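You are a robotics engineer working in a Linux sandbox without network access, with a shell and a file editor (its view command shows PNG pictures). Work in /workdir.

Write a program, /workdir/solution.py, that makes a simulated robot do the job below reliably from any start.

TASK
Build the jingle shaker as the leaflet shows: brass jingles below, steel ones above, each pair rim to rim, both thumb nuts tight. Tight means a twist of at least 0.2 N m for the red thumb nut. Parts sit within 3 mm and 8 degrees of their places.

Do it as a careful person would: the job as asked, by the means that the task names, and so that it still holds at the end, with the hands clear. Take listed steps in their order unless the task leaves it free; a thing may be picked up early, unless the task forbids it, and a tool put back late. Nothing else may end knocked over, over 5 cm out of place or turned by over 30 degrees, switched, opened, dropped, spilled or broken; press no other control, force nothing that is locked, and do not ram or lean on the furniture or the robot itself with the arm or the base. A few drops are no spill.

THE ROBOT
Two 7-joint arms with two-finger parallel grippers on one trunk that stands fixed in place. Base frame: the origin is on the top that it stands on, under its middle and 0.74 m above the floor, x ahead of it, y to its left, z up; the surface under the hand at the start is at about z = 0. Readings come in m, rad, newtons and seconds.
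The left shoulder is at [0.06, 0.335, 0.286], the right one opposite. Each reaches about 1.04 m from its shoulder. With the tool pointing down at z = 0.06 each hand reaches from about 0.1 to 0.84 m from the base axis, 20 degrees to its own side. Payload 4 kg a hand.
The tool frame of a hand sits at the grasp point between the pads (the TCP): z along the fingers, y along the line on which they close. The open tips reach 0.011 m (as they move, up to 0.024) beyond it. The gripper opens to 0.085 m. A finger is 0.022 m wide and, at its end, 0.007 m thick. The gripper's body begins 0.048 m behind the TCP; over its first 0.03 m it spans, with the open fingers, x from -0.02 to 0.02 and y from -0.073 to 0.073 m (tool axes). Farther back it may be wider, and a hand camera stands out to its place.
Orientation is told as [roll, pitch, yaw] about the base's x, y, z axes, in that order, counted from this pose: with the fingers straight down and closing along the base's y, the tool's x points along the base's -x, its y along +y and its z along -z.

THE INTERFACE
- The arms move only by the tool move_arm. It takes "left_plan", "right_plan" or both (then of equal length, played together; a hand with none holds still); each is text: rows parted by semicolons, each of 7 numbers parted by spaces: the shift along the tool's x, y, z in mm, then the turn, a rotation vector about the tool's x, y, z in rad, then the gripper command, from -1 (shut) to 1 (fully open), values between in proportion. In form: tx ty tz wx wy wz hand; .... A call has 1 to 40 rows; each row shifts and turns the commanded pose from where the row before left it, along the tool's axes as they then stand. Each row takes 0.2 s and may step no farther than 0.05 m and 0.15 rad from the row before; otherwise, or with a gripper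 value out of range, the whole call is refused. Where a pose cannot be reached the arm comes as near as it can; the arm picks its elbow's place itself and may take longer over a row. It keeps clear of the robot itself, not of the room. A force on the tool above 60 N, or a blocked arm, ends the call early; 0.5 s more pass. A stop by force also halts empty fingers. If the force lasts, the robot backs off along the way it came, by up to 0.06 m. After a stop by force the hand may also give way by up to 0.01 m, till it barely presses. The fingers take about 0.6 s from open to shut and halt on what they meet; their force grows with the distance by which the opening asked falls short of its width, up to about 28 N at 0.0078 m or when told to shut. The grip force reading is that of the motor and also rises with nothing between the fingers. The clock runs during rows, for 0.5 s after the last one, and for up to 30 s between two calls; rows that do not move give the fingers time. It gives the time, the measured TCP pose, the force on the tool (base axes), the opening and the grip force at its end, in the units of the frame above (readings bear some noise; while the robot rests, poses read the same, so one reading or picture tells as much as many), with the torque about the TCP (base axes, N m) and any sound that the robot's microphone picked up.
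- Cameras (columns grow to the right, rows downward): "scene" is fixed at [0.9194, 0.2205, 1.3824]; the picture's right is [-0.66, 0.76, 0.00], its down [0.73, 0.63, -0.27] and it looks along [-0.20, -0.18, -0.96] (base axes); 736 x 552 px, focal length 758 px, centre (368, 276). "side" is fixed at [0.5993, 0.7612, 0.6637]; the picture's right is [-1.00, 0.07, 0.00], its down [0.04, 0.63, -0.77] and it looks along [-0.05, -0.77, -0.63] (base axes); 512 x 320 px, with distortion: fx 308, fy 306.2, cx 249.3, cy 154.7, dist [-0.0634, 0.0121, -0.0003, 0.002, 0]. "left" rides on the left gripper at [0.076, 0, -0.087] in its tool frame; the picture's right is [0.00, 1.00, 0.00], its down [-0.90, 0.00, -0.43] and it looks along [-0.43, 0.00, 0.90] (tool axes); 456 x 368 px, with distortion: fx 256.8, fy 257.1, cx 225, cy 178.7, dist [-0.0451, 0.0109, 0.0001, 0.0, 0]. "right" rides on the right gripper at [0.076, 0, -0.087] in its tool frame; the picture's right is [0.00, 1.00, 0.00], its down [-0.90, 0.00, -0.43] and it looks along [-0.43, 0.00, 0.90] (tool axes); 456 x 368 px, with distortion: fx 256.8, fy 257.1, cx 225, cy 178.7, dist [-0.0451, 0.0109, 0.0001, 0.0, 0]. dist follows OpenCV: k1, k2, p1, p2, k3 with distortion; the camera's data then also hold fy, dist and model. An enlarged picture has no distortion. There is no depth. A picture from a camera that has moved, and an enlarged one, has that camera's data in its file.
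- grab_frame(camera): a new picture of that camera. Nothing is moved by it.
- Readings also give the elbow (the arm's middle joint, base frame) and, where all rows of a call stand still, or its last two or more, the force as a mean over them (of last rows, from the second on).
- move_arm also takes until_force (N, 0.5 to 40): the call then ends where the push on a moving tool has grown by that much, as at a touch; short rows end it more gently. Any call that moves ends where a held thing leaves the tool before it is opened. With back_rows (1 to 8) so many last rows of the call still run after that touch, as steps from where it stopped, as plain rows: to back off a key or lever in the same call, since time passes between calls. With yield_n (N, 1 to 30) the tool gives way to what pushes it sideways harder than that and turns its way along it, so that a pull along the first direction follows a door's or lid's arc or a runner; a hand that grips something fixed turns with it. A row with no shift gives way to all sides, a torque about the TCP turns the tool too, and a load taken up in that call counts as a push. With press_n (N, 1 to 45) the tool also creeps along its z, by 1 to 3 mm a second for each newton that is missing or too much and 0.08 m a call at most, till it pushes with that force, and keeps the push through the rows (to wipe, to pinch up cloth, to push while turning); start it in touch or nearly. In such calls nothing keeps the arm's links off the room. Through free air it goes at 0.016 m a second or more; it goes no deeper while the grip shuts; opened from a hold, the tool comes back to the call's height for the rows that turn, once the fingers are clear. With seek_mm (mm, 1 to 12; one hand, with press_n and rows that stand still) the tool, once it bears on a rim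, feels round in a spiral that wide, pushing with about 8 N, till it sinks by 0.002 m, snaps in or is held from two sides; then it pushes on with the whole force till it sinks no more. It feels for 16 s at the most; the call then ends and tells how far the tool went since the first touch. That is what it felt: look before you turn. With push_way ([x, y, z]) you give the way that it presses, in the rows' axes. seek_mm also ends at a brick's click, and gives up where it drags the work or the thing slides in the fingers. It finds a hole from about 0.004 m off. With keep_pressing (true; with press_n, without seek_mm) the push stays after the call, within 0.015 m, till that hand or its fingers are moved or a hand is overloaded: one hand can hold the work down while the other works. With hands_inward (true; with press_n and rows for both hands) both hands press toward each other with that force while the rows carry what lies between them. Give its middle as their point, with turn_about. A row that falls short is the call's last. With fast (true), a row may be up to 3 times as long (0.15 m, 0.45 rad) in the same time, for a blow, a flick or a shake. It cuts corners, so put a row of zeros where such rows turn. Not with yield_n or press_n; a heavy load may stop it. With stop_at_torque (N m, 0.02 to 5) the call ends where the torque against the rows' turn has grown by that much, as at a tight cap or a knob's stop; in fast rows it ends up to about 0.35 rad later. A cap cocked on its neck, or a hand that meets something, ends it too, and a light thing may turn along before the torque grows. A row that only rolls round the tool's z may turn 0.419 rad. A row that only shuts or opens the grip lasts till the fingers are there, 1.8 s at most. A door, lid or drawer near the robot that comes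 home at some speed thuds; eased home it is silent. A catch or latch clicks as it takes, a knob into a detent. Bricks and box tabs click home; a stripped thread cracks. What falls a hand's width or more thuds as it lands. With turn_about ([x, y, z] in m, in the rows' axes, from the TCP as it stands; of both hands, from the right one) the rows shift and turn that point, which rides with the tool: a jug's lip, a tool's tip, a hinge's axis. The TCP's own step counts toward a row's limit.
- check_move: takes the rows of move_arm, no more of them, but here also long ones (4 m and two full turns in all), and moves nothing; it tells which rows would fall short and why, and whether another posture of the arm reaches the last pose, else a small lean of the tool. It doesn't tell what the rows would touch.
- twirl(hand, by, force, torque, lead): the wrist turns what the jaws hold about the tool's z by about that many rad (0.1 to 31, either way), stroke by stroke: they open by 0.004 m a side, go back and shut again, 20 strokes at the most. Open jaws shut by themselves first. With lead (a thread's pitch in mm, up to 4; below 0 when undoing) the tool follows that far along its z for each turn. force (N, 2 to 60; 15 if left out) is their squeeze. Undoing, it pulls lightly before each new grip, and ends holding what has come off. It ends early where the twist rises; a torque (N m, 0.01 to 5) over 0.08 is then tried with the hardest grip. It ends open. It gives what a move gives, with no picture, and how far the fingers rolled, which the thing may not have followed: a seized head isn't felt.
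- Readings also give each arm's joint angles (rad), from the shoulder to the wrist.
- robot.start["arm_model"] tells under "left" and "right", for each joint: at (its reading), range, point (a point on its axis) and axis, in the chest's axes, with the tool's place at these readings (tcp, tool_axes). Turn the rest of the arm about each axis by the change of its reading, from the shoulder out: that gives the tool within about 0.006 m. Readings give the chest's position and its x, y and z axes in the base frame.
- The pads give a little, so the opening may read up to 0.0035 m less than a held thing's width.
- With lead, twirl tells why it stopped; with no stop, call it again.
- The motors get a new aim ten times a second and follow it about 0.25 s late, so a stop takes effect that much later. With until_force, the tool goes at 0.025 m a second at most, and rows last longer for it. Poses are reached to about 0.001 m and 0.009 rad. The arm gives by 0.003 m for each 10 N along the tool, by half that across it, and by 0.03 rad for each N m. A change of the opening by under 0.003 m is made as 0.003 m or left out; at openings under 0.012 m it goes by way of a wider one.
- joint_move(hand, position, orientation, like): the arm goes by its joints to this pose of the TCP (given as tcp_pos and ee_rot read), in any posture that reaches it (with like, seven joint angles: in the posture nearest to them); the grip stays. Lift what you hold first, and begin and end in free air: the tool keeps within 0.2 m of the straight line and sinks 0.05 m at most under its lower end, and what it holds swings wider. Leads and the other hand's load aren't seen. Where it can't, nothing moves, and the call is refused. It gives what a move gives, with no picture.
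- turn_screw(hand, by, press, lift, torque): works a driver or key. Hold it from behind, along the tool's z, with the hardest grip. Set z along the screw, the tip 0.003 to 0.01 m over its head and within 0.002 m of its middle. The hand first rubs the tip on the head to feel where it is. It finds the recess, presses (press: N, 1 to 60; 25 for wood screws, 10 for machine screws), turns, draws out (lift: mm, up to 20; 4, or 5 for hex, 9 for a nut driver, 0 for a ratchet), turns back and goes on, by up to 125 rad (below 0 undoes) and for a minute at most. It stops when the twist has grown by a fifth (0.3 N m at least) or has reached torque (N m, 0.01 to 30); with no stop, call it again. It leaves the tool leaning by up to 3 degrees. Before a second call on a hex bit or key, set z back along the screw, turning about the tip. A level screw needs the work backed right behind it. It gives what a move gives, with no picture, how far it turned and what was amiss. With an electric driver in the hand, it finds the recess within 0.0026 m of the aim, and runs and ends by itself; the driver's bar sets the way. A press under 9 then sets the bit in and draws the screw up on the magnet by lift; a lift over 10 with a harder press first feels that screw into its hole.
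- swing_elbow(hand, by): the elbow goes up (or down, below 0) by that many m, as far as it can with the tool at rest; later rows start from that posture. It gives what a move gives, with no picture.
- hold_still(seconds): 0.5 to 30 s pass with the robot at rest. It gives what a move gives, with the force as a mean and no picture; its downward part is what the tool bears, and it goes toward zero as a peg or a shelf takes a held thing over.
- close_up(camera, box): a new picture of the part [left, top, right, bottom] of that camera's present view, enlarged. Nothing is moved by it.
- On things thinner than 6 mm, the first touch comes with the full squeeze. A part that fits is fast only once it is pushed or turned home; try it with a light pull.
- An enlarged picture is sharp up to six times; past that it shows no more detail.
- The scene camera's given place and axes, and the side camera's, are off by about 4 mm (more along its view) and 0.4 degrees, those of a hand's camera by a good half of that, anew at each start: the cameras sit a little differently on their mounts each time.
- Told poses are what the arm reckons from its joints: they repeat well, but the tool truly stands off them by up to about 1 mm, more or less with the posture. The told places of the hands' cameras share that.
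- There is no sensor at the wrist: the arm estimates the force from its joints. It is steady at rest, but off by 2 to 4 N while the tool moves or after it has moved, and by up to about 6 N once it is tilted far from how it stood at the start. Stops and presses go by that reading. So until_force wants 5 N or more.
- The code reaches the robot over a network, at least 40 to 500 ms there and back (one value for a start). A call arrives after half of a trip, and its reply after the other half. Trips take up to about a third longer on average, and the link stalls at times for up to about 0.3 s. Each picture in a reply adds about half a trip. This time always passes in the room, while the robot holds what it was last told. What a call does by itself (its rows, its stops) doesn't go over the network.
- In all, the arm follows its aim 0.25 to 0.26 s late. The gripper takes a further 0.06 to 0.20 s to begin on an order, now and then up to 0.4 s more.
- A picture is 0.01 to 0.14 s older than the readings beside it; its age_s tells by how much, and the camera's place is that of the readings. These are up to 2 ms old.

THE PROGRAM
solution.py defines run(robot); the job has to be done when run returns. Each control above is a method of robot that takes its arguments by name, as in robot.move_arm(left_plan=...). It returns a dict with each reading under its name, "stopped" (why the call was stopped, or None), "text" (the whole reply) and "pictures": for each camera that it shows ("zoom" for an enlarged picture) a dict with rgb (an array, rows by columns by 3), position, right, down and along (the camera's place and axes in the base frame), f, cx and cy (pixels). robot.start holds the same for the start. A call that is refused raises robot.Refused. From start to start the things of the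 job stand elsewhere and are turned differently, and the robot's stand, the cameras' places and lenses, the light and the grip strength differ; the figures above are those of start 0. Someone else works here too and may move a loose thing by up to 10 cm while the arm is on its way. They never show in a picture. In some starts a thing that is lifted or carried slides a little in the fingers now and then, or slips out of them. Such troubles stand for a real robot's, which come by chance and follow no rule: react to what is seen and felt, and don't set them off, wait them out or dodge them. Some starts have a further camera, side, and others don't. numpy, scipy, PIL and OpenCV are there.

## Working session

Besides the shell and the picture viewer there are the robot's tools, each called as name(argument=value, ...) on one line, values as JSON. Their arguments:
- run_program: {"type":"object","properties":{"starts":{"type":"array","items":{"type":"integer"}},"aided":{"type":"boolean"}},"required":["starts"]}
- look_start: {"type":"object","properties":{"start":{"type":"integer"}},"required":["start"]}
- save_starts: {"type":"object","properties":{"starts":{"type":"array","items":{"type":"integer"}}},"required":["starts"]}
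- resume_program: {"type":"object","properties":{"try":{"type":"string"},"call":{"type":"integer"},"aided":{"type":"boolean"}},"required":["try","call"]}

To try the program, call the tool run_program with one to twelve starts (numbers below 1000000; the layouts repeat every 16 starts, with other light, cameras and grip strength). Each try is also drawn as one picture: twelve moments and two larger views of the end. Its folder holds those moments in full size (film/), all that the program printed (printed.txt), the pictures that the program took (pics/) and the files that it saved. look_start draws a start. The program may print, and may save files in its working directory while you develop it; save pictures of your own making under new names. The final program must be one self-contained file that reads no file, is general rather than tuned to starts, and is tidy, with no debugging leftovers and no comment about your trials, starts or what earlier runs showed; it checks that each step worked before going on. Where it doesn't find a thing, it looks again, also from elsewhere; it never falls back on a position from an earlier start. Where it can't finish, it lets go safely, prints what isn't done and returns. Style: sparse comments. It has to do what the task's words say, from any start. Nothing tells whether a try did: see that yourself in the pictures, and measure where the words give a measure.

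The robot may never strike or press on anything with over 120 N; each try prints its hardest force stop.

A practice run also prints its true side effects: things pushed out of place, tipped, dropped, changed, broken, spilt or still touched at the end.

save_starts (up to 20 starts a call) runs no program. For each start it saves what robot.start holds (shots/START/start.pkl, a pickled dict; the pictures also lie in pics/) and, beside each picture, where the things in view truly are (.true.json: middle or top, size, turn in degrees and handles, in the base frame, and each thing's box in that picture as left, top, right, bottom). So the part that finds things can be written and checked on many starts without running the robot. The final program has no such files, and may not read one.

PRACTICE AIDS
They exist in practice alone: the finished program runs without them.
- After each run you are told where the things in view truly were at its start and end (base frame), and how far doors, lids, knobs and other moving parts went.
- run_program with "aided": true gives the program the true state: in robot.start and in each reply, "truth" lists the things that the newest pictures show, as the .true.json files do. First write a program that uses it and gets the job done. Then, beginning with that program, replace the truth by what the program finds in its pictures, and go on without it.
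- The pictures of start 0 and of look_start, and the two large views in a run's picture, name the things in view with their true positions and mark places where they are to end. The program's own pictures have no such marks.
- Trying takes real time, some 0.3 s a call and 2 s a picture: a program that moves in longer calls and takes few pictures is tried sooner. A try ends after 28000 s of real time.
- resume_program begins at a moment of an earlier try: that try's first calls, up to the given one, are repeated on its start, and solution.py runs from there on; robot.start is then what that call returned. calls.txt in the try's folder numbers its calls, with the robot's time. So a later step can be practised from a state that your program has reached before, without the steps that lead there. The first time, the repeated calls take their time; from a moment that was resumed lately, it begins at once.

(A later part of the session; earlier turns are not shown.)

```bash
cd /workdir && cat src/i_job.py
```

```text
class Job(Bench):
    def goal(self, seat):
        return seat.carried(self.frame.p, self.frame.R)

    def deck(self):
        """The height of the bar, or of the last rail put on."""
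        return max([BAR_TOP] + [part.p[2] for part in self.stack if part.kind == "rail"])

    def berth(self, arm, goal, hold, steady=0.1, but=None):
        """Cost and hand pose for letting go of a held part at a goal."""
        floor = 0.0 if goal.kind == "rail" else goal.p[2] - goal.shape.below
        obstacles = self.obstacles(arm, but, neighbour=False)
        return rank(arm, alike(goal), hold, grip_width(hold) + 0.008, obstacles, floor, steady=steady)

    def grasp(self, arm, part, hold, steady=0.1):
        obstacles = np.vstack([self.obstacles(arm, part, neighbour=False), part.ledges])
        return rank(arm, alike(part), hold, open_width(hold), obstacles, floor_under(part), True, steady, self.shunned)

    def way(self, part, goal, pitches=(0.0, 0.17, -0.17, 0.33, -0.33, 0.5)):
        """The cheapest way to take a part to a goal: its cost, the arm and the hold."""
        ways = []
        for arm, (cost, hold) in itertools.product(self.arms, holds(part, goal, pitches)):
            if all(cost < known[0] for known in ways):
                for step, p, R in (self.grasp(arm, part, hold), self.berth(arm, goal, hold, but=part)):
                    cost += step + self.clash(arm, p, R)
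                ways.append((cost, arm, hold))
        return min(ways, key=lambda way: way[0])

    def free_spots(self, part):
        """Poses for a part on the bare table, near the middle and apart from each other."""
        room = ndimage.distance_transform_edt(self.bare) * CELL
        for ball in self.obstacles(self.arms[0], part, neighbour=False):
            near = np.abs(GRID[:, 0, 0] - ball[0]) < 0.2
            room[near] = np.minimum(room[near], np.linalg.norm(GRID[near] - ball[:2], axis=-1) - ball[3])
        merit = np.minimum(room, part.shape.half[0] + 0.05) - 0.1 * np.linalg.norm(GRID - [0.52, 0.0], axis=-1)
        spots = []
        for _ in range(5):
            cell = np.unravel_index(merit.argmax(), merit.shape)
            spots.append(part.placed(np.r_[GRID[cell], part.shape.below], self.frame.R))
            merit[np.linalg.norm(GRID - GRID[cell], axis=-1) < 0.07] = -1
        return spots

    def next_carry(self, part, goal):
        """The arm and hold for a part's next carry, and a spot on the table if it can't go straight to its goal."""
        cost, arm, hold = self.way(part, goal)
        LOG.say("way", cost, arm.name, hold.p, hold.tilt)  # dev
        if cost < 10:
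            return arm, hold, None
        spots, steep = self.free_spots(part), (1.0, 1.15, -0.55, -0.7)
        if part.kind in ROLLERS and part.tilt > 1.2 and not part.laid:
            relays = [(self.way(lying, spot, steep)[0], self.way(part, lying, (1.57,)), lying)
                      for spot in spots for lying in toppled(spot)]
        else:
            pitches = (0.0, 0.33, -0.33, 0.6) + (steep if part.tilt > 0.6 else ())
            relays = [(self.way(spot, goal)[0], self.way(part, spot, pitches), spot) for spot in spots]
        onward, way, spot = min(relays, key=lambda relay: relay[0] + relay[1][0])
        LOG.say("relay", way[0], onward, way[1].name, way[2].p, way[2].tilt, spot.p, spot.R[:, 2])  # dev
        if min(cost, way[0]) > 2 * HOPELESS:
            raise Setback("the %s cannot be reached" % part.kind)
        return (arm, hold, None) if cost < way[0] + onward + 5 else (*way[1:], spot)

    def perches(self, rough):
        """A thing from the survey at each height where it may lie: a rail over the frame may be up on its posts."""
        if rough.kind != "rail" or rough.checked or gap_between(rough.spheres(), self.frame.spheres()) > 0.02:
            return [rough]
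        raised = [rough.placed(rough.p + height * rough.ray) for height in (0.0, 0.03, 0.06, 0.09)]
        for each in raised:
            each.perch = each.p[2] - rough.p[2]
        return raised

    def inspect(self, rough):
        """Looks closely at a thing from the survey and puts what is found in its place."""
        distance, span = (0.3, 0.03) if rough.kind == "rail" else (0.21, 0.024 if rough.perch else 0.014)
        self.loose.remove(rough)
        self.duds.append(rough)
        perches = self.perches(rough)
        target = perches[len(perches) // 2].middle
        arm = min(self.arms, key=lambda arm: vantage(arm, target, distance, self.obstacles(arm, neighbour=False))[0]
                  + 10 * size(rough.p - arm.shoulder))
        try:
            self.look(arm, target, distance)
        except NoWay:
            return None
        view = arm.photo(target, rough.shape.half[0] + span + 0.005)
        part = max((locate(view, each, span) for each in perches), key=lambda part: part.score - 0.1 * part.tilt)
        LOG.fit("inspect", part, view, rough)  # dev
        part.colour, part.checked, part.laid = paint_of(view, part), True, rough.laid
        seated = any(size((self.goal(seat).middle - part.middle) * [1, 1, 0.4]) < 0.012
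                     for seat in self.stack if seat.colour == part.colour)
        if part.score < 0.55 or seated:
            return None
        self.loose = [old for old in self.loose if old.colour != part.colour or size(old.middle - part.middle) > 0.012]
        self.loose.append(part)
        self.duds.pop()
        if part.kind != "rail":
            on_frame = all(np.abs(part.within(self.frame.p, self.frame.R).middle[:2]) < self.frame.shape.half)
            part.perch = self.deck() if on_frame else 0.0
        part.ledges = ledges(view, part)
        return part

    def stray(self):
        """The part that was lost, if it has fallen on the frame."""
        places = (0.028, -0.028, 0.084, -0.084) + (PINS if self.lost.kind == "nut" else ())
        height = self.deck() + self.lost.shape.below
        roughs = [self.goal(self.lost.placed(s * X + height * UP, EYE3, 0.0)) for s in places]
        for rough in sorted(roughs, key=lambda rough: size(rough.p - self.lost.p)):
            if size((rough.p - self.lost.p) * FLAT) < 0.15 and rough.kind != "rail":
                rough.perch = self.deck()
                self.loose.append(rough)
                part = self.inspect(rough)
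                if part:
                    return part
        self.lost = None
        return None

    def fumbles(self, part):
        return sum(size((p - part.middle) * FLAT) < 0.025 for p, _ in self.shunned)

    def fetch(self, seat):
        """A loose part for a seat: a jingle that lies the wrong way up only if there is no other."""
        def doubt(part):
            misses = sum(size((dud.middle - part.middle) * FLAT) < 0.012 for dud in self.duds)
            return (1.0 if part.checked and part.kind != seat.kind else 0.1 * misses) + max(0.62 - part.score, 0)

        def bother(part):
            return 10 * doubt(part) + size(part.p - self.frame.p) - 0.2 * part.checked + self.fumbles(part)

        stray = self.lost and self.stray()
        if stray:
            return stray
        for effort, limit in enumerate((0.0, 0.15, 1.5)):
            if effort:
                self.survey(effort == 2)
            rough = [part for part in self.loose if part.colour == seat.colour and doubt(part) <= limit]
            for each in sorted(rough, key=bother)[:8]:
                part = self.inspect(each) if each in self.loose else None
                if part and (part.kind, part.colour) == (seat.kind, seat.colour):
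                    return part
            upside_down = [part for part in self.loose if part.colour == seat.colour and part.checked]
            if len(upside_down) >= (1 if effort == 2 else self.lacking(seat.colour)):
                return max(upside_down, key=lambda part: part.p[2] - 0.05 * part.tilt - 0.01 * self.fumbles(part))
        self.lost = self.goal(seat)
        raise Setback("no %s %s is to be found" % (seat.colour, seat.kind))

    def pick(self, arm, part, hold):
        """Takes a part up; a grasp that fails is shunned in later tries."""
        pose, arm.opening = self.grasp(arm, part, hold)[1:], open_width(hold)
        try:
            part = self.hover(arm, part, *pose)
            self.take(arm, part, hold)
        except Setback:
            self.shunned.append(pose)
            raise
        if part.kind in JINGLES and part.hull()[:, 2].min() > 0.016 and not part.perch:
            peg = part.p * FLAT + line(TRAY_TOP * UP, 0.023 * UP, 2)[0]
            self.rests = np.vstack([self.rests, balls(peg, 0.006)])

    def hover(self, arm, part, p, R):
        """Brings the open hand over a part and gives the part's pose as seen from there."""
        self.make_room(arm, p, R)
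        self.travel(arm, p + 0.04 * UP, R, part)
        arm.go(p + 0.04 * UP, R, rest=1)
        view = arm.photo(part.middle, part.shape.half[0] + 0.014)
        self.loose.remove(part)
        seen = find_either_way(view, part, 0.005)
        LOG.fit("before pick", seen, view, part)  # dev
        if seen.kind != part.kind and seen.score > 0.6:
            self.loose.append(seen)
        if seen.kind != part.kind or seen.score < 0.5:
            raise Setback("the %s is not where it was" % part.kind)
        return seen.placed(R=turn(swing(seen.R[:, 2], UP)) @ seen.R) if seen.tilt < 0.04 else seen

    def take(self, arm, part, hold):
        _, p, R = self.grasp(arm, part, hold, steady=5.0)
        if lies_flat(part):
            p = self.pinch(arm, part, hold, p, R)
        else:
            arm.go(p + 0.03 * UP, R, 0.01)
            arm.go(p, R, 0.005, rest=1, touch=True, until_force=12)
            if arm.stopped or arm.p[2] > p[2] + 0.0025:
                raise Setback("the fingers met something beside the %s" % part.kind)
            arm.jaws(0.035 if part.kind in JINGLES else 0.0)
            arm.opening = 0.0
        if abs(arm.width - grip_width(hold)) > 0.0035:
            arm.jaws(grip_width(hold) + 0.008)
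            raise Setback("the fingers did not close on the %s" % part.kind)
        arm.held = hold.placed(hold.p + (part.within(p, R).middle - hold.middle) * [1, 0, 1])
        cocked = part.kind == "rail" and part.perch
        arm.go(arm.aim_p + 0.02 * UP, turn(swing(part.R[:, 2], UP)) @ R if cocked else R, 0.006)

    def pinch(self, arm, part, hold, p, R):
        """Catches a dome that lies flat with the pads' lower corners, pressed down and closed lightly."""
        p = np.r_[p[:2], hand_pose(part.placed(np.r_[part.p[:2], floor_under(part) + 0.0006], R @ hold.R), hold)[0][2]]
        arm.go(p + 0.015 * UP, R, 0.01)
        for opening in (0.0424, 0.042, 0.0427):
            arm.jaws(0.0475)
            arm.settle(p + 0.004 * UP, R)
            arm.go(p - 0.003 * UP, R, 0.002, rest=1, touch=True)
            arm.go(np.r_[p[:2], arm.p[2] - 0.001], R, 0.002, rest=1, touch=True)
            with contextlib.suppress(Setback):
                arm.jaws(opening)
                arm.go(p + 0.008 * UP, R, 0.002, rest=1, touch=True)
                if arm.squeeze > 1.5:
                    return p
        raise Setback("the fingers slid over the dome")

    def is_hemmed_in(self, part, goal):
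        """Whether a fallen part has to be shifted before it can be gripped."""
        if part.kind == "rail":
            cost = self.way(part, goal)[0] + 5 * len(self.shunned)
            return part.tilt > 1.0 or part.p[2] < 0.025 and cost > (15 if part.laid else 4.5)
        elusive = self.fumbles(part) or (part.kind, part.perch) == ("dome", BAR_TOP)
        return part.kind in JINGLES and part.perch and part.tilt < 0.5 and elusive

    def drag(self, part, goal):
        """Draws a part sideways by the fingertips: off the frame, out of a tight spot, or over if it stands on edge."""
        self.loose.remove(part)
        if part.kind == "rail":
            if part.tilt > 1.0:
                part = part.placed(part.middle + part.shape.half[1] * UP, turn(UP * bearing(part.R[:, 0])))
            top, opening = part, 0.05
            shift = min((k * 0.045 * unit(part.R[:, 1] * FLAT) for k in (-1, 1)),
                        key=lambda shift: self.way(part.placed(part.p + shift), goal)[0])
        else:
            top, opening = Body("rail", part.middle + part.shape.above / 2 * UP, self.frame.R), 0.0
            aside = (part.middle - self.frame.p) @ self.frame.R[:, 1]
            shift = (np.copysign(0.04, aside) - aside) * self.frame.R[:, 1]
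        holds = [top.placed(tip_reach(opening) * UP, tool(yaw, pitch).T) for pitch in (0.0, 0.25, -0.25)
                 for yaw in ((np.pi / 2,) if opening else (0.0, 0.5, -0.5))]
        (_, p, R), arm = min(((rank(arm, alike(top), hold, opening, self.obstacles(arm, neighbour=False), 0.0), arm)
                              for arm in self.arms for hold in holds), key=lambda option: option[0][0])
        LOG.say("NOTE drag", _, arm.name, shift, part.kind, yaw_and_lean(self.frame.R.T @ R))  # dev
        self.make_room(arm, p, R)
        arm.opening = opening
        self.travel(arm, p + 0.02 * UP, R)
        arm.go(p - 0.012 * UP, R, 0.002, rest=1, touch=True, until_force=12)
        arm.go(arm.p - 0.0025 * UP, R, 0.002, touch=True)
        arm.go(arm.aim_p + shift, R, 0.005, touch=True)
        self.rise(arm)
        part.laid, part.perch, self.shunned = True, 0.0, []
        self.loose.append(part.placed(part.p + shift))

    def see_hold(self, arm, view=None):
        """Measures how a part sits in the hand; gives how far it has slid and swung."""
        guess = arm.held.carried(arm.p, arm.R)
        view = view or arm.photo(guess.middle, guess.shape.half[0] + 0.012)
        part = find_held(view, guess, arm.R)
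        LOG.fit("hold", part, view, guess)  # dev
        if part.score < 0.4:
            raise Setback("the %s does not show in the hand" % part.kind)
        arm.held = part.within(arm.p, arm.R)
        return size(part.p - guess.p), size(part.R[:, 2] - guess.R[:, 2])

    def put_down(self, arm, goal=None):
        """Sets what the arm holds on the bare table."""
        if goal is None:
            spots = [pose for spot in self.free_spots(arm.held) for pose in [spot] + toppled(spot)]
            goal = min(spots, key=lambda spot: self.berth(arm, spot, arm.held)[0] + 5 * spot.tilt)
        _, p, R = self.berth(arm, goal, arm.held)
        self.make_room(arm, p, R)
        self.travel(arm, p + 0.03 * UP, R)
        arm.go(p + 0.03 * UP, R, rest=1)
        with contextlib.suppress(Setback):
            self.see_hold(arm)
        _, p, R = self.berth(arm, goal, arm.held, steady=5.0)
        arm.go(p + 0.01 * UP, R, 0.01)
        arm.go(p + 0.0003 * UP, R, 0.003, rest=1, touch=True, until_force=10)
        part = arm.held.carried(arm.p, arm.R).placed(score=1.0)
        part.laid, part.perch, part.endwise = True, 0.0, False
        self.let_go(arm)
        self.loose.append(part)

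    def meeting(self, giver, hold):
        """Poses in which the two hands face each other, fingers crosswise, with the held part between them."""
< truncated lines 275-347 >
..., R, self.frame.world(tip))
            before, wide = self.frame, arm.photo()
            try:
                self.frame = self.sight_frame(wide.without(arm.load()))
            except Setback:
                self.survey()
                continue
            if self.frame.moved_from(before, 0.1) > 0.012:
                continue
            self.see_hold(arm, wide if seat.kind == "rail" else None)
            if seat.kind != "rail":
                views = [view.without(arm.load(0.001)) for view in (wide, arm.photo(self.frame.world(tip), 0.025))]
                self.frame = refine(views, self.frame, **ON_TABLE)
                LOG.fit("post", self.frame, views[1], before)  # dev
                return
            if self.sight_bolts(arm, p, R, tip):
                return
        raise Setback("the frame is not to be seen from the hand")

    def sight_bolts(self, arm, p, R, first):
        """Fixes the frame's pose by the tips of its bolts; tells whether both showed."""
        tips = {}
        for tip in (first, first * [-1, 1, 1]):
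            if tips:
                self.stand_beside(arm, p, R, self.frame.world(tip))
            view = arm.photo(self.frame.world(tip), 0.025).without(arm.load())
            seen = best(refine([view], guess, **ON_TABLE) for guess in (self.frame, match(view, self.frame, 0.01)))
            LOG.fit("bolt", seen, view, self.frame)  # dev
            if seen.score < 0.45:
                return False
            tips[tip[0]] = seen.world(tip) * FLAT
        span = tips[BOLTS[1]] - tips[BOLTS[0]]
        LOG.say("NOTE bolt", seen.score, size(span), np.degrees(wrap(bearing(span) - bearing(self.frame.R[:, 0]))))  # dev
        self.frame = self.frame.placed(sum(tips.values()) / 2, turn(UP * bearing(span)))
        return abs(size(span) - np.ptp(BOLTS)) < 0.002

    def ease_down(self, arm, p, R, step=0.002):
        """Lowers the hand to a place, circling a little where its load catches; tells whether it got there."""
        for first in (True, False):
            arm.go(p, R, step, rest=1, touch=True, until_force=14)
            if not arm.stopped and arm.p[2] < p[2] + 0.85 * step:
                return True
            if first:
                LOG.say("NOTE wiggle", arm.held.kind, arm.p[2] - p[2])  # dev
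                centre = np.r_[p[:2], max(p[2], arm.p[2] - 0.0015)]
                circles = [(centre + 0.0016 * np.sin(k * np.pi / 32) * heading(k * np.pi / 4), R) for k in range(33)]
                arm.play(circles, touch=True, until_force=14)
        return False

    def thread(self, arm, seat, nudge):
        """Lowers the held part over the tip of its post; tells whether it went on."""
        _, p, R = self.berth(arm, self.goal(seat), arm.held, steady=5.0)
        mouth = p[2] + (R @ arm.held.p)[2] + (0.0042 if seat.kind == "dome" else -seat.shape.below)
        level = np.r_[p[:2], p[2] + post_top(seat) - mouth] + nudge
        entry = level - {"nut": 0.004, "rail": 0.006}.get(seat.kind, 0.008) * UP
        arm.go(np.r_[level[:2], arm.aim_p[2]], R, 0.02)
        arm.settle(level + 0.003 * UP, R, 0.01)
        on = self.ease_down(arm, entry, R)
        if on and seat.kind == "rail":
            # A closing spiral centres the bolts in the holes, so the rail passes the ledge where their threads end.
            spiral = [(entry + 0.00007 * k * heading(k * np.pi / 4), R) for k in range(31, 0, -1)]
            arm.play(spiral, touch=True, until_force=14)
            on = self.ease_down(arm, level - 0.019 * UP, R)
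        shift, swung = self.see_hold(arm)
        if seat.kind == "rail":
            on &= arm.held.carried(arm.p, arm.R).world(np.outer(BOLTS, X))[:, 2].max() < BOLT_TOP - 0.004
            LOG.say("NOTE ends", arm.held.carried(arm.p, arm.R).world(np.outer(BOLTS, X))[:, 2])  # dev
        else:
            on &= shift < 0.002 and swung < 0.1
        if not on: LOG.say("NOT ON", shift, swung)  # dev
        if seat.kind == "nut":
            return on or self.has_caught(arm, seat)
        height = max(self.berth(arm, self.goal(seat), arm.held, steady=5.0)[1][2] + 0.0005, post_top(seat) - 0.0465)
        return on and self.ease_down(arm, np.r_[level[:2], height], R, 0.005)

    def has_caught(self, arm, seat):
        """Whether the frame follows a light pull on the held nut, as it does once the thread has taken."""
        low, rail = arm.p, self.goal(SEATS[-3])
        arm.go(low + 0.008 * UP, step=0.004, rest=1, touch=True)
        view = arm.photo().without(arm.load())
        raised = rail.placed(rail.p + 0.004 * UP, rail.R @ turn(-0.025 * np.sign(seat.p[0]) * Y))
        down, up = (refine([view], guess, **ON_TABLE).score for guess in (rail, raised))
        LOG.say("NOTE caught", view.n, down, up)  # dev
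        if up > down:
            arm.go(low, step=0.002, rest=1, touch=True)
        return up > down

    def is_seated(self, arm, seat, looks=(None, 0.9)):
        """Whether a seat is filled, judged from where the hand stands and then from elsewhere."""
        for roll in looks:
            if roll is not None:
                self.look(arm, self.goal(seat).middle, 0.28 if seat.kind == "rail" else 0.2, roll)
                with contextlib.suppress(Setback):
                    self.frame = self.sight_frame(arm.photo())
            goal = self.goal(seat)
            view = arm.photo(goal.middle, seat.shape.half[0] + 0.012)
            part = find_either_way(view, goal, 0.003)
            LOG.fit("seat", part, view, goal)  # dev
            level = part.tilt < 0.14 and abs(part.R[2, 0]) * part.shape.half[0] < 0.003
            near = size(part.p - goal.p) < (0.007 if seat.kind == "dome" else 0.004)
            if part.kind == seat.kind and part.score > (0.65 if seat.kind == "rail" else 0.5) and near and level:
                return True
        return False

    def mount(self, seat):
        """Brings one part to its seat."""
        if self.unsure and self.is_seated(self.unsure, seat, (0.0, 0.9)):
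            return
        self.unsure = None
        for _ in range(4):
            part = self.fetch(seat)
            if self.is_hemmed_in(part, self.goal(seat)):
                self.drag(part, self.goal(seat))
                continue
            if part.kind != seat.kind or part.tilt > 2.1:
                arm = self.turn_over(part)
                break
            arm, hold, spot = self.next_carry(part, self.goal(seat))
            self.pick(arm, part, hold)
            if spot is None:
                break
            self.put_down(arm, spot)
        else:
            raise Setback("the %s is out of reach" % seat.kind)
        for attempt in range(6):
            self.sight(arm, seat)
            self.unsure = arm
            if self.thread(arm, seat, 0.0008 * heading(1.7 * attempt) * (attempt > 1)):
                self.let_go(arm)
                if self.is_seated(arm, seat):
                    return
                raise Setback("the %s is not in its place" % seat.kind)
            self.rise(arm)
        raise Setback("the %s does not go on" % seat.kind)

    def stances(self, seat, handholds):
        """The arm that best turns a nut and its pose, and where and how the other hand steadies the frame."""
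        nut, options = self.goal(seat), []
        for arm, helper in (self.arms, self.arms[::-1]):
            cost, p, R = rank(arm, alike(nut), holding(nut, 0.0), 0.04, self.obstacles(arm, neighbour=False), 0.0)
            swept = np.vstack([arm.spheres(p + z * UP, R @ turn(UP * a), 0.06)
                               for z in (0.0, 0.03) for a in np.linspace(-1.2, 1.2, 7)])
            obstacles = self.obstacles(helper, neighbour=False)
            for handhold, pitch in itertools.product(handholds, (0.0, 0.15, -0.15, 0.3, -0.3)):
                for body in alike(self.goal(handhold)):
                    more, q, S = rank(helper, [body], holding(body, pitch), open_width(body), obstacles, 0.0)
                    near = over(-gap_between(swept, helper.spheres(q, S, 0.06)), -0.05, 0.015)
                    total = cost + more + near + pitch ** 2 + handholds[handhold]
                    options.append((total, arm, (p, R), handhold, (q, S)))
                    LOG.opts = getattr(LOG, "opts", []) + [(options[-1][0], arm.name[0], handhold.kind, cost, more, gap_between(swept, helper.spheres(q, S, 0.06)), pitch)]  # dev
        LOG.say("stances", [tuple(round(float(v), 3) if not isinstance(v, str) else v for v in min(o for o in LOG.opts if o[2] == k.kind)) for k in handholds]); LOG.opts = []  # dev
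        return min(options, key=lambda option: option[0])[1:]

    def reach_round(self, arm, seat, p, R):
        """Brings the open fingers round a nut on its bolt, or round the top rail's end; gives the hand's place."""
        goal = self.goal(seat)
        arm.opening = open_width(seat)
        self.travel(arm, p + 0.03 * UP, R, limit=HOPELESS)
        arm.go(p + 0.03 * UP, R, rest=1)
        if seat.kind == "nut":
            p = p + self.see_nut(arm, seat).p - goal.p
        arm.go(p + 0.018 * UP, R, 0.01)
        arm.go(p, R, 0.004, rest=1, touch=True, until_force=12)
        if arm.stopped or arm.p[2] > p[2] + 0.003:
            raise Setback("the fingers met something at the %s" % seat.kind)
        return p

    def see_nut(self, arm, seat):
        goal = self.goal(seat)
        view = arm.photo(goal.middle, 0.032)
        nut = best(find_again(view, goal.placed(np.r_[goal.p[:2], z]), 0.012) for z in (0.105, 0.1085, 0.112))
        LOG.fit("nut", nut, view, goal)  # dev
        if nut.score < 0.45:
            raise Setback("the nut is not where it was")
        seat.p[2] = nut.p[2]
        return nut

    def stroke(self, arm, p, R, ends, step, torque):
        """Rolls the open hand to one angle, grips the nut and turns it to another; gives the clearance at both."""
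        arm.opening = grip_width(SEATS[-1]) + 0.009
        back = ends[0] - rotvec(R.T @ arm.aim_R)[2]
        arm.play(arm.rolled(back) + [(p, R @ turn(UP * ends[0]))], touch=True)
        clear = arm.clearance()
        arm.opening = 0.0
        arm.play(arm.rolled(ends[1] - ends[0], step), touch=True, stop_at_torque=torque)
        if arm.width < grip_width(SEATS[-1]) - 0.004:
            raise Setback("the fingers lost the nut")
        return clear, arm.clearance()

    def run_down(self, arm, p, R, travel):
        """Turns a nut home and on, till it resists or the fingers slip; strokes grow while the elbow stays clear."""
        ends, turned = np.array([-0.4, 0.4]), 0.0
        while turned * LEAD < travel + 0.0006:
            clear = self.stroke(arm, p - min(turned * LEAD, travel) * UP, R, ends, 0.41, 2.2 * TIGHT)
            if arm.stopped:
                break
            turned += ends[1] - ends[0]
            ends = np.clip(ends + [-0.4, 0.4] * (np.array(clear) > 0.04), -1.2, 1.2)

    def withstands(self, arm, p, R):
        """Whether a nut stops a slow stroke with more than the twist that counts as tight."""
        for end in (0.3, 0.4, 0.35):
            self.stroke(arm, p, R, (-end, end), 0.08, 1.2 * TIGHT)
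            if "torque" in (arm.stopped or ""):
                return True
        return False

    def tighten(self, seat, handholds):
        arm = self.stances(seat, handholds)[0]
        self.look(arm, self.frame.world(0.05 * UP), 0.26, 0.0)
        self.frame = self.sight_frame(arm.photo(self.frame.world(0.05 * UP), 0.15))
        arm, (p, R), handhold, helper_pose = self.stances(seat, handholds)
        helper, offset, proofs = self.other(arm), p - self.goal(seat).p, 0
        handholds[handhold] += 8
        self.park(arm)
        self.reach_round(helper, handhold, *helper_pose)
        helper.jaws(0.0)
        for _ in range(6):
            p = self.reach_round(arm, seat, self.goal(seat).p + offset, R)
            travel = max(seat.p[2] - NUT_HOME, 0.0)
            self.run_down(arm, p, R, travel)
            proofs = proofs + 1 if self.withstands(arm, p - travel * UP, R) else 0
            LOG.say("NOTE proofs", proofs, travel)  # dev
            self.let_go(arm)
            if proofs == 2:
                break
        nut = self.see_nut(arm, seat)
        self.park(arm)
        self.let_go(helper)
        if not proofs or nut.p[2] > NUT_HOME + 0.002:
            raise Setback("the nut is not tight")

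    def free_hands(self):
        """Lets go of the frame, and sets down what is still held."""
        for arm in self.arms:
            arm.read(self.robot.hold_still(seconds=0.5))
            if arm.held and arm.width < grip_width(arm.held) - 0.005:
                self.lost, arm.held = arm.held.carried(arm.p, arm.R), None
            if not arm.held and arm.squeeze > 0.8:
                arm.jaws(min(max(arm.opening, arm.width + 0.008), 0.085))
            with contextlib.suppress(Setback):
                self.rise(arm)
        for arm in self.arms:
            if arm.held:
                self.put_down(arm)

    def persist(self, step, *args, tries=9):
        for attempt in range(tries):
            try:
                if attempt:
                    self.free_hands()
                    self.survey()
                return step(*args)
            except (Setback, self.robot.Refused) as trouble:
                last = trouble
                print("Setback:", trouble)
        raise Setback(last)

    def prepare(self):
        self.wake()
        self.survey()
        for arm in self.arms[::-1]:
            self.calibrate(arm)
        self.align_scene()

    def build(self):
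        self.persist(self.prepare)
        for seat in SEATS[len(self.stack):]:
            LOG.state(self)  # dev
            LOG.say("=== SEAT", len(self.stack), seat.colour, seat.kind, seat.p, "t", LOG.t)  # dev
            self.lost, self.unsure, self.duds, self.shunned = None, None, [], []
            self.persist(self.mount, seat)
            self.stack.append(seat.placed(seat.p.copy()))
        far, near = self.stack[-2:]
        for nut, handholds in ((near, {far: 0}), (far, {RAIL_END: 0, near: 3})):
            LOG.say("=== TIGHTEN t", LOG.t); LOG.state(self)  # dev
            with contextlib.suppress(Setback):
                self.persist(self.tighten, nut, handholds, tries=4)
                self.tight += 1

    def leave(self):
        self.free_hands()
        self.park_both()


def post_top(seat):
    return PIN_TOP if seat.kind in JINGLES else BOLT_TOP


def run(robot):
    job = Job(robot)
    with contextlib.suppress(Setback):
        job.build()
    for _ in range(3):
        with contextlib.suppress(Setback, robot.Refused):
            job.leave()
            break
    missing = ["%s %s" % (seat.colour, seat.kind) for seat in SEATS[len(job.stack):]]
    if missing or job.tight < 2:
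        print("Not done. Parts not put on: %s. Nuts not tight: %d." % (", ".join(missing) or "none", 2 - job.tight))
    else:
        print("The shaker is built and both nuts are tight.")
```

```bash
cd /workdir && cat src/g_plan.py src/h_bench.py; cat build.py exp_bar.py
```

```text
SAFE = 0.117
HOPELESS = 40.0
PINCH = (0.3, 0.38)
CAMERA = np.array([0.075, 0.0, -0.087])


def crowding(p, R, boxes, obstacles, margin=0.004):
    """A penalty for hand poses that come within a margin of obstacle spheres."""
    lo, hi = p.min(0) - 0.42, p.max(0) + 0.42
    obstacles = obstacles[((obstacles[:, :3] > lo) & (obstacles[:, :3] < hi)).all(1)].astype(np.float32)
    local = (obstacles[None, :, :3] - p[:, None].astype(np.float32)) @ R.astype(np.float32)
    gap = np.full(local.shape[:2], 1.0, np.float32)
    for lo, hi in boxes.astype(np.float32):
        out = np.abs(local - (lo + hi) / 2) - (hi - lo) / 2
        x, y, z = np.moveaxis(out, -1, 0)
        outside = np.sqrt(np.maximum(x, 0) ** 2 + np.maximum(y, 0) ** 2 + np.maximum(z, 0) ** 2)
        gap = np.minimum(gap, outside + np.minimum(np.maximum(np.maximum(x, y), z), 0))
    return 4 * over(obstacles[:, 3] - gap, -margin, margin).max(1, initial=0.0)


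def gap_between(a, b):
    return float((np.linalg.norm(a[:, None, :3] - b[:, :3], axis=-1) - a[:, 3:] - b[:, 3]).min())


def lowest(R, boxes):
    """How far the lowest corner of the boxes lies under the TCP."""
    return -(np.vstack([lattice(lo, hi) for lo, hi in boxes]) @ R[..., 2, :].T).min(0)


def envelope(width, held=None):
    """Boxes round the hand and what it holds."""
    if held is None:
        return hand_boxes(width)
    pieces = [held.hull()[k:k + 16] for k in (0, 12, 20, 32)] if held.kind == "rail" else [held.hull()]
    return np.vstack([hand_boxes(width), [[piece.min(0), piece.max(0)] for piece in pieces]])


def grip_width(part):
    return part.shape.below if part.endwise else 2 * part.shape.half[1]


def open_width(part):
    return grip_width(part) + part.shape.gap


def holding(part, pitch, offset=0.0):
    """The part in tool axes when it is gripped with the hand pitched against it."""
    R, pad = tool(0.0, pitch).T, min(part.shape.grip, 0.006)
    if lies_flat(part):
        return part.placed(np.array([-0.0105 * np.sign(pitch), 0.0, tip_reach(0.045) - 0.0006]), R)
    depth = part.shape.grip - pad + 0.004 * (abs(pitch) > (0.4 if part.kind == "spacer" else 2.0))
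    return part.placed((tip_reach(grip_width(part)) - pad) * UP + R @ [offset, 0.0, depth], R)


def holding_ends(part, side, offset):
    """A lying spacer or nut in tool axes, when it is gripped by its end faces."""
    hold = part.placed(np.array([offset, side * part.shape.below / 2, 0.016]), turn(-side * np.pi / 2 * X))
    hold.endwise = True
    return hold


def holds(part, goal, pitches):
    """Ways to hold a part for a carry, each with a cost."""
    offsets = {"rail": (0.0, 0.03, -0.03, 0.06, -0.06), "dome": (0.0, 0.006, -0.006)}.get(part.kind, (0.0,))
    for pitch, offset in itertools.product(PINCH if lies_flat(part) else pitches, offsets):
        yield 4 * min(pitch ** 2, 0.5) + 6 * (offset / part.shape.half[0]) ** 2, holding(part, pitch, offset)
    if goal.tilt > 1.2 and abs(part.R[2, 2]) < 0.2:
        for side, offset in itertools.product((1, -1) if part.kind == "nut" else (1,), (0.006, -0.006)):
            yield 4.0, holding_ends(part, side, offset)


def alike(part):
    """Poses in which a part would look and lie the same."""
    if part.kind == "rail":
        return [part, part.placed(R=part.R @ turn(np.pi * UP))]
    ends = [part]
    if part.kind == "spacer" and part.tilt > 1.0:
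        ends.append(part.placed(part.world(-0.026 * UP), part.R @ turn(np.pi * X)))
    poses = []
    for end in ends:
        axis = end.R[:, 2]
        y = unit(np.cross(UP, axis)) if end.tilt > 0.1 else unit(np.cross(axis, end.R[:, 0]))
        R = np.column_stack([np.cross(y, axis), y, axis])
        poses += [end.placed(R=R @ turn(UP * a)) for a in np.arange(24) * np.pi / 12]
    return poses


def toppled(part):
    """Poses in which a spacer or nut would lie on its side where it stands."""
    middle = part.p * FLAT + part.shape.half[0] * UP
    return [part.placed(middle + part.shape.below / 2 * across(heading(a)), turn(-np.pi / 2 * heading(a)))
            for a in np.arange({"spacer": 6, "nut": 12}.get(part.kind, 0)) * np.pi / 6]


def other_way_up(part):
    """A cup is a dome seen from below."""
    if part.kind == "nut":
        return part
    return Body(REVERSE[part.kind], part.world(-0.0006 * UP), part.R @ turn(np.pi * X), part.colour)


def hand_pose(part, hold):
    R = part.R @ hold.R.T
    return part.p - R @ hold.p, R


def floor_under(part):
    return max([0.0] + [z for z in (TRAY_TOP, part.perch) if z < part.hull()[:, 2].min() + 0.0035])


def lies_flat(part):
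    """Whether this is a dome whose rim is so low that only the pads' corners can catch it."""
    return part.kind == "dome" and part.tilt < 0.08 and part.p[2] - floor_under(part) < 0.003


def likeness(p, R, q, S):
    """How nearly hand poses put the fingers where another pose does."""
    rolled, leaned = 1 - np.abs(R[..., 1] @ S[:, 1]), 1 - R[..., 2] @ S[:, 2]
    return np.exp(-dot(p - q, p - q) / 0.02 ** 2 - rolled / 0.15 - leaned / 0.04)


def rank(arm, poses, hold, opening, obstacles, floor, taking=False, steady=0.1, shunned=()):
    """Cost and hand pose for the best of a part's poses; the hand is raised to keep its fingers off the floor."""
    p, R = (np.array(each) for each in zip(*(hand_pose(pose, hold) for pose in poses)))
    boxes = hand_boxes(opening)
    lift = np.maximum(floor + 0.0015 + lowest(R, hand_boxes(grip_width(hold))[:8]) - p[:, 2], 0)
    p = p + lift[:, None] * UP
    above = p + UP * np.maximum(SAFE + lowest(R, envelope(opening, hold)) - p[:, 2], 0.02)[:, None]
    cost = (np.maximum(arm.strain(p, R), arm.strain(above, R))
            + crowding(p + (0.001 if taking else 0.004) * UP, R, boxes, obstacles)
            + taking * (over(lift, 0, 0.003) + over(lift, hold.shape.grip - 0.0018, 0.0006))
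            + over(lowest(R, boxes[8:]) - p[:, 2], -0.02, 0.003)
            + over(np.abs(R[:, 2, 1]), 0.05, 0.3) + 0.1 * np.abs(arm.posture(p, R)[4])
            + 4 * sum(likeness(p, R, *pose) for pose in shunned))
    k = np.argmin(cost + steady * Rotation.from_matrix(R @ arm.aim_R.T).magnitude())
    return float(cost[k]), p[k], R[k]


def vantage(arm, target, distance, obstacles, roll=None):
    """A pose from which the hand's camera sees a target a little aslant: at a given roll, or past the obstacles."""
    poses, cost = [], []
    for yaw, pitch, aside in itertools.product(np.arange(16) * np.pi / 8, (0.0, 0.15, 0.4, -0.2), (0.0, 0.3)):
        R = tool(yaw, pitch)
        p = target - R @ (CAMERA + distance * np.array([-np.sin(0.445 - aside), 0.0, np.cos(0.445 - aside)]))
        poses.append((np.r_[p[:2], max(p[2], SAFE + 0.03)], R))
        cost.append(2 * abs(pitch) + aside + over(-abs(0.445 - aside - pitch), -0.25, 0.1))
    p, R = (np.array(each) for each in zip(*poses))
    rolls = arm.posture(p, R)[4]
    cost = np.array(cost) + arm.strain(p, R) + crowding(p, R, envelope(arm.opening, arm.held), obstacles, 0.02)
    sight = target + np.linspace(0.15, 0.8, 10)[:, None, None] * (p + R @ CAMERA - target)
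    gap = (cdist(sight.reshape(-1, 3), obstacles[:, :3]) - obstacles[:, 3]).min(1).reshape(10, -1).min(0)
    cost += 0.3 * np.abs(rolls) + over(-gap, -0.012, 0.007) if roll is None else 4 * (rolls - roll) ** 2
    return float(cost.min()), *poses[cost.argmin()]
LAYERS = [("brass", "cup", PINS, 0.0234), ("brass", "dome", PINS, 0.024), ("black", "spacer", BOLTS, 0.044),
          ("yellow", "rail", (0.0,), 0.054), ("steel", "cup", PINS, 0.0594), ("steel", "dome", PINS, 0.06),
          ("black", "spacer", BOLTS, 0.08), ("green", "rail", (0.0,), 0.09), ("red", "nut", BOLTS, 0.1118)]
SEATS = [Body(kind, s * X + z * UP, EYE3, colour) for colour, kind, posts, z in LAYERS for s in posts]
RAIL_END = Body("rail", BOLTS[1] * X + 0.09 * UP)
NUT_HOME, LEAD, TIGHT = 0.105, 0.001 / (2 * np.pi), 0.2


class Bench:
    """What is known of the table, and how to look at it and move over it."""

    def __init__(self, robot):
        self.robot = robot
        self.arms = [Arm(robot, "left"), Arm(robot, "right")]
        self.frame, self.stack, self.loose, self.lost, self.unsure, self.tight = None, [], [], None, None, 0
        self.leaflet, self.rests, self.duds, self.shunned = np.zeros((0, 3)), np.zeros((0, 4)), [], []
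        self.table = np.zeros(GRID.shape[:2], bool)
        self.bare = self.table.copy()
        self.scene_mount = np.zeros(6)

    def other(self, arm):
        return self.arms[arm is self.arms[0]]

    def lacking(self, colour):
        return sum(seat.colour == colour for seat in SEATS[len(self.stack):])

    def likely(self):
        """The best of the loose things, of each colour no more than there can be."""
        parts = sorted(self.loose, key=lambda part: -part.score - part.checked)
        return [part for k, part in enumerate(parts) if part.score > 0.55
                and sum(each.colour == part.colour for each in parts[:k]) < self.lacking(part.colour)]

    def obstacles(self, arm, but=None, neighbour=True):
        things = [balls(self.leaflet[FOOT:], 0.02), balls(line(0 * UP, 0.7 * UP, 12)[0], 0.06), self.rests]
        things += [balls(line(each.shoulder * FLAT, each.shoulder, 8)[0], 0.055) for each in self.arms]
        things += [balls(self.other(arm).shoulder + line(-0.1 * UP, 0.25 * UP, 10)[0], 0.07)]
        things += [part.spheres() + [0, 0, 0, 0.003] for part in self.likely() if part is not but]
        things += [self.frame.spheres()] if self.frame else []
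        things += [self.other(arm).spheres() + [0, 0, 0, 0.02]] if neighbour else []
        return np.vstack(things)

    def travel(self, arm, p, R, but=None, limit=np.inf):
        """Up to a safe height, across, and down to a pose; higher where something is in the way."""
        arm.raise_elbow()
        boxes, obstacles = envelope(arm.width, arm.held), self.obstacles(arm, but)
        start, routes = (arm.aim_p, arm.aim_R), []
        for lift in (0.0, 0.05, 0.1, 0.15, 0.2, 0.25):
            ends = []
            for q, S in (start, (p, R)):
                heights = np.linspace(max(q[2], SAFE + lowest(S, boxes)), max(q[2], SAFE + lowest(S, boxes) + lift), 9)
                ends.append(max(((np.r_[q[:2], z], S) for z in heights),
                                key=lambda pose: pose[0][2] - 10 * max(arm.posture(*pose)[0] - 0.71, 0)))
            way = arm.path(*ends, 0.03 if arm.held else 0.045)
            q, S = (np.array(each) for each in zip(*way))
            cost = 4 * lift + (0.1 * arm.strain(q, S) + crowding(q, S, boxes, obstacles, 0.008)).max()
            routes.append((cost, ends, way))
            if cost < 4 * lift + 0.3:
                break
        cost, ends, way = min(routes, key=lambda route: route[0])
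        LOG.say("  travel", arm.name, p, "cost %.1f" % cost, len(routes))  # dev
        if cost > limit:
            raise NoWay("the way is blocked")
        rise = arm.path(start, ends[0], 0.02) if size(ends[0][0] - start[0]) > 0.001 else []
        low = np.r_[p[:2], max(p[2], SAFE + lowest(R, boxes))]
        arm.glide(rise + way + arm.path(ends[1], (low, R), 0.025))
        if low[2] > p[2] + 0.001:
            arm.go(p, R, 0.005, until_force=25)

    def rest_pose(self, arm, aside=False):
        p = np.array([0.25, 0.645 * arm.side, 0.4] if aside else [0.47, 0.42 * arm.side, 0.39])
        return p, tool(bearing(p - arm.shoulder) + np.pi)

    def park(self, arm, aside=False):
        p, R = self.rest_pose(arm, aside)
        if size(arm.p - p) > 0.02:
            self.travel(arm, p, R)
            if abs(arm.joints[2]) > 1.3 and not arm.held and self.other(arm).p[1] * arm.side < 0:
                arm.unwind()
                self.travel(arm, p, R)

    def clash(self, arm, p, R):
        """A penalty for a pose that comes near the other arm at rest."""
        other = self.other(arm)
        return over(-gap_between(arm.spheres(p, R), other.spheres(*self.rest_pose(other))), -0.06, 0.06)

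    def make_room(self, arm, p, R):
        self.park(self.other(arm), arm.name == "right" and self.clash(arm, p, R) + self.clash(arm, arm.p, arm.R) > 0)

    def park_both(self):
        for arm in sorted(self.arms, key=lambda arm: arm.p[1] * arm.side):
            self.park(arm)

    def wake(self):
        """Brings both arms from wherever they start to their resting posture."""
        for arm in self.arms:
            arm.opening = 0.06
            arm.go(np.r_[arm.p[:2], max(arm.p[2], 0.36)])
        for arm in self.arms:
            self.park(arm)

    def scene_view(self):
        view = View(self.robot.grab_frame(camera="scene")["pictures"]["scene"], self.scene_mount)
        LOG.view(None, view)  # dev
        return view.without([cloud for arm in self.arms for cloud in arm.outline()])

    def sweep(self):
        """Pictures from the hands, high over the table."""
        views = []
        for arm in self.arms:
            for x, y, pitch in ((0.47, 0.42, 0.0), (0.62, 0.3, 0.45), (0.56, 0.05, 0.3), (0.42, 0.12, 0.0)):
                p = np.array([x, y * arm.side, 0.34])
                self.travel(arm, p, tool(bearing(p - arm.shoulder) + np.pi, pitch))
                views.append(arm.photo().without(arm.load(0.003) + self.other(arm).outline()))
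            self.park(arm)
        return views

    def survey(self, thorough=False):
        """Finds roughly where everything is, from the scene camera and if need be from the hands."""
        self.park_both()
        charts = [Chart(view) for view in [self.scene_view()] + (self.sweep() if thorough else [])]
        for chart in charts:
            self.table |= ndimage.binary_dilation(chart.table(), iterations=4)
        self.bare = charts[0].maps["table"] * charts[0].seen > 0.5
        frame = next((f for f in (chart.frame(self.table) for chart in charts) if f.score > 0.72), None)
        cards = (chart.leaflet(frame.p) for chart in charts if frame)
        leaflet = next((card for score, card in cards if score > 0.6), None)
        LOG.say("survey", thorough, frame and (frame.score, frame.p, bearing(frame.R[:, 0])), leaflet is not None)  # dev
        if not thorough and (frame is None or leaflet is None and not len(self.leaflet)):
            return self.survey(True)
        if frame is None:
            raise Setback("the frame is not to be seen")
        if leaflet is not None:
            self.leaflet = leaflet
            for arm in self.arms:
                arm.hazards = leaflet[leaflet[:, 2] > 0.1]
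        if not self.frame or frame.moved_from(self.frame, 0.2) > 0.025:
            frame.stack, self.frame = self.stack, frame
        self.list_parts(charts)

    def list_parts(self, charts):
        found, columns = [], [lattice([-0.07, -0.07, 0.0], [0.07, 0.07, 0.7])]
        columns += [arm.shoulder * FLAT + lattice([-0.05, -0.05, 0.0], [0.05, 0.05, 0.3]) for arm in self.arms]
        handle = self.frame.world(lattice([0.12, -0.017, 0.0], [0.22, 0.017, BAR_TOP]))
        placed = [seat.carried(self.frame.p, self.frame.R) for seat in self.stack]
        likes = {"brass": ("yellow",), "black": ("steel", "yellow", "green")}
        for colour in ("yellow", "green", "brass", "steel", "black", "red"):
            if not self.lacking(colour):
                continue
            similar = (colour, *likes.get(colour, ()))
            clouds = columns + [part.hull(0.003) for part in placed + found if part.colour in similar]
            clouds += [self.leaflet[FOOT:] if charts[1:] and colour != "steel" else self.leaflet]
            clouds += {"red": [handle], "black": [self.frame.hull()]}.get(colour, [])
            for chart in charts:
                find = chart.rails if COLOUR_KINDS[colour] == ("rail",) else chart.discs
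                for part in find(colour, self.table, clouds):
                    twins = [old for old in found if old.colour == colour and size(old.middle - part.middle) < 0.018]
                    found = [old for old in found if old not in twins] + [best(twins + [part])]
        for k, part in enumerate(found):
            for old in self.loose:
                if old.colour == part.colour and size((old.middle - part.middle) * FLAT) < 0.008:
                    found[k] = old if old.checked else best([part, old])
        self.loose = found
        if not len(self.rests):
            rests = [part.world(lattice([-0.082, -0.024, -0.01], [0.082, 0.024, -0.01], (2, 7, 1)))
                     for part in found if part.kind == "rail"]
            self.rests = balls(np.vstack(rests + [np.zeros((0, 3))]) * FLAT + 0.012 * UP, 0.009)
        LOG.say("loose", *["%s %.2f (%.3f %.3f);" % (b.colour, b.score, *b.middle[:2]) for b in found])  # dev

    def look(self, arm, target, distance, roll=None):
        arm.opening = arm.opening if arm.held else 0.056
        cost, p, R = vantage(arm, target, distance, self.obstacles(arm, neighbour=False), roll)
        if cost > HOPELESS:
            raise NoWay("there is no place to look from")
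        self.make_room(arm, p, R)
        self.travel(arm, p, R, limit=2 * HOPELESS)
        arm.go(p, R, rest=1)

    def sight_frame(self, view):
        """The frame in a wide view, near where it was thought to be."""
        guess = self.frame.placed()
        guess.marks = [part for part in self.stack if part.colour == "green"]
        frame = refine([view], guess, **ON_TABLE, widths=(4.0, 3.0, 2.0, 1.5))
        if frame.score < 0.6:
            turned = (guess.placed(R=turn(UP * a) @ guess.R) for a in np.arange(-8, 9) * 0.012)
            moved = refine([view], best(match(view, body, 0.025) for body in turned), **ON_TABLE)
            frame = moved if moved.score > frame.score + 0.1 else frame
        LOG.fit("sight_frame", frame, view, self.frame)  # dev
        if frame.score < 0.45:
            raise Setback("the frame is not where it was")
        return self.frame.placed(frame.p, frame.R)

    def calibrate(self, arm):
        """Fits the camera's mounting and the frame's pose to views from three sides, two from each."""
        wide, close = [], []
        for roll, aside in ((-1.4, -1), (-1.4, 1), (0.0, 1), (0.0, -1), (1.4, -1), (1.4, 1)):
            self.look(arm, self.frame.world(0.05 * UP + 0.06 * aside * Y), 0.26, roll)
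            wide.append(arm.photo(self.frame.world(0.05 * UP), 0.15))
            self.frame = self.sight_frame(wide[-1])
            close += [arm.photo(self.frame.world(s * X + 0.095 * UP), 0.025) for s in BOLTS]
        frame = refine(wide, self.frame, **ON_TABLE, widths=(14.0, 9.0, 5.0, 3.0, 2.0), remount=True)
        for view in close:
            view.remount(wide[0].mount)
        frame = refine(wide + close, frame, **ON_TABLE, widths=(6.0, 4.0, 3.0, 2.0, 1.5), remount=True)
        worst = min(refine([view], frame, 1e-6, 1e-6, widths=(1.5,)).score for view in wide)
        LOG.say("calibrate", arm.name, wide[0].mount * 1000, frame.p, bearing(frame.R[:, 0]), frame.score, worst)  # dev
        if worst < 0.45:
            raise Setback("the views of the frame do not agree")
        arm.mount, self.frame = wide[0].mount, frame

    def align_scene(self):
        self.park_both()
        view = self.scene_view()
        fit = refine([view], self.frame, 1e-6, 1e-6, widths=(9.0, 6.0, 4.0, 2.0), remount=True)
        LOG.say("scene mount", view.mount * 1000, fit.score)  # dev
        if fit.score > 0.35:
            self.scene_mount = view.mount
        self.list_parts([Chart(view)])
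import sys,glob,re
args=sys.argv[1:]
final='--final' in args
extra=[a for a in args if not a.startswith('--')]
files=sorted(glob.glob('/workdir/src/[a-y]_*.py'))
text='\n\n\n'.join(open(f).read().strip('\n') for f in files)+'\n'
if final:
    text=''.join(l for l in text.splitlines(True) if not l.rstrip().endswith('# dev'))
else:
    text+='\n\n'+open('/workdir/src/z_log.py').read()
    for e in extra: text+='\n\n'+open(e).read()
open('/workdir/solution.py','w').write(text)
compile(text,'solution.py','exec')
print(len(text.splitlines()),'lines')
_old_build=Job.build
def _build(self):
    seed=int(abs(sum(self.robot.start['left_tcp_pos'])+3*sum(self.robot.start['right_tcp_pos']))*1e4)+SEED
    rng=np.random.default_rng(seed); old=Job.thread; done=set()
    when={FIRST+int(rng.integers(0,3)),FIRST+int(rng.integers(3,6))}
    def thread(self,arm,seat,nudge):
        n=len(self.stack)
        if n not in done and n in when:
            done.add(n)
            s=seat.p[0]+rng.choice([-0.027,0.027],p=[0.65,0.35])
            _,p,R=self.berth(arm,self.goal(seat.placed(np.array([s,rng.uniform(-0.008,0.008),seat.p[2]+0.022]))),arm.held,steady=5.0)
            arm.go(np.r_[p[:2],arm.aim_p[2]],R,0.02,rest=1)
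            arm.go(p,R,0.005,touch=True,until_force=10)
            print('NOTE DROP',seat.kind,np.round((arm.held.carried(arm.p,arm.R).p-self.goal(seat).p)@self.frame.R*1000,1))
            held,arm.held=arm.held,None
            arm.jaws(arm.width+0.008); self.rise(arm); arm.jaws(0.0); arm.held=held
            raise Setback('dropped on purpose')
        return old(self,arm,seat,nudge)
    oldm=Job.mount
    def mount(self,seat):
        if len(self.stack)>=FIRST+6: raise KeyboardInterrupt
        oldm(self,seat)
    Job.thread=thread; Job.mount=mount
    try: _old_build(self)
    except KeyboardInterrupt: pass
Job.build=_build
SEED=0; FIRST=0
```

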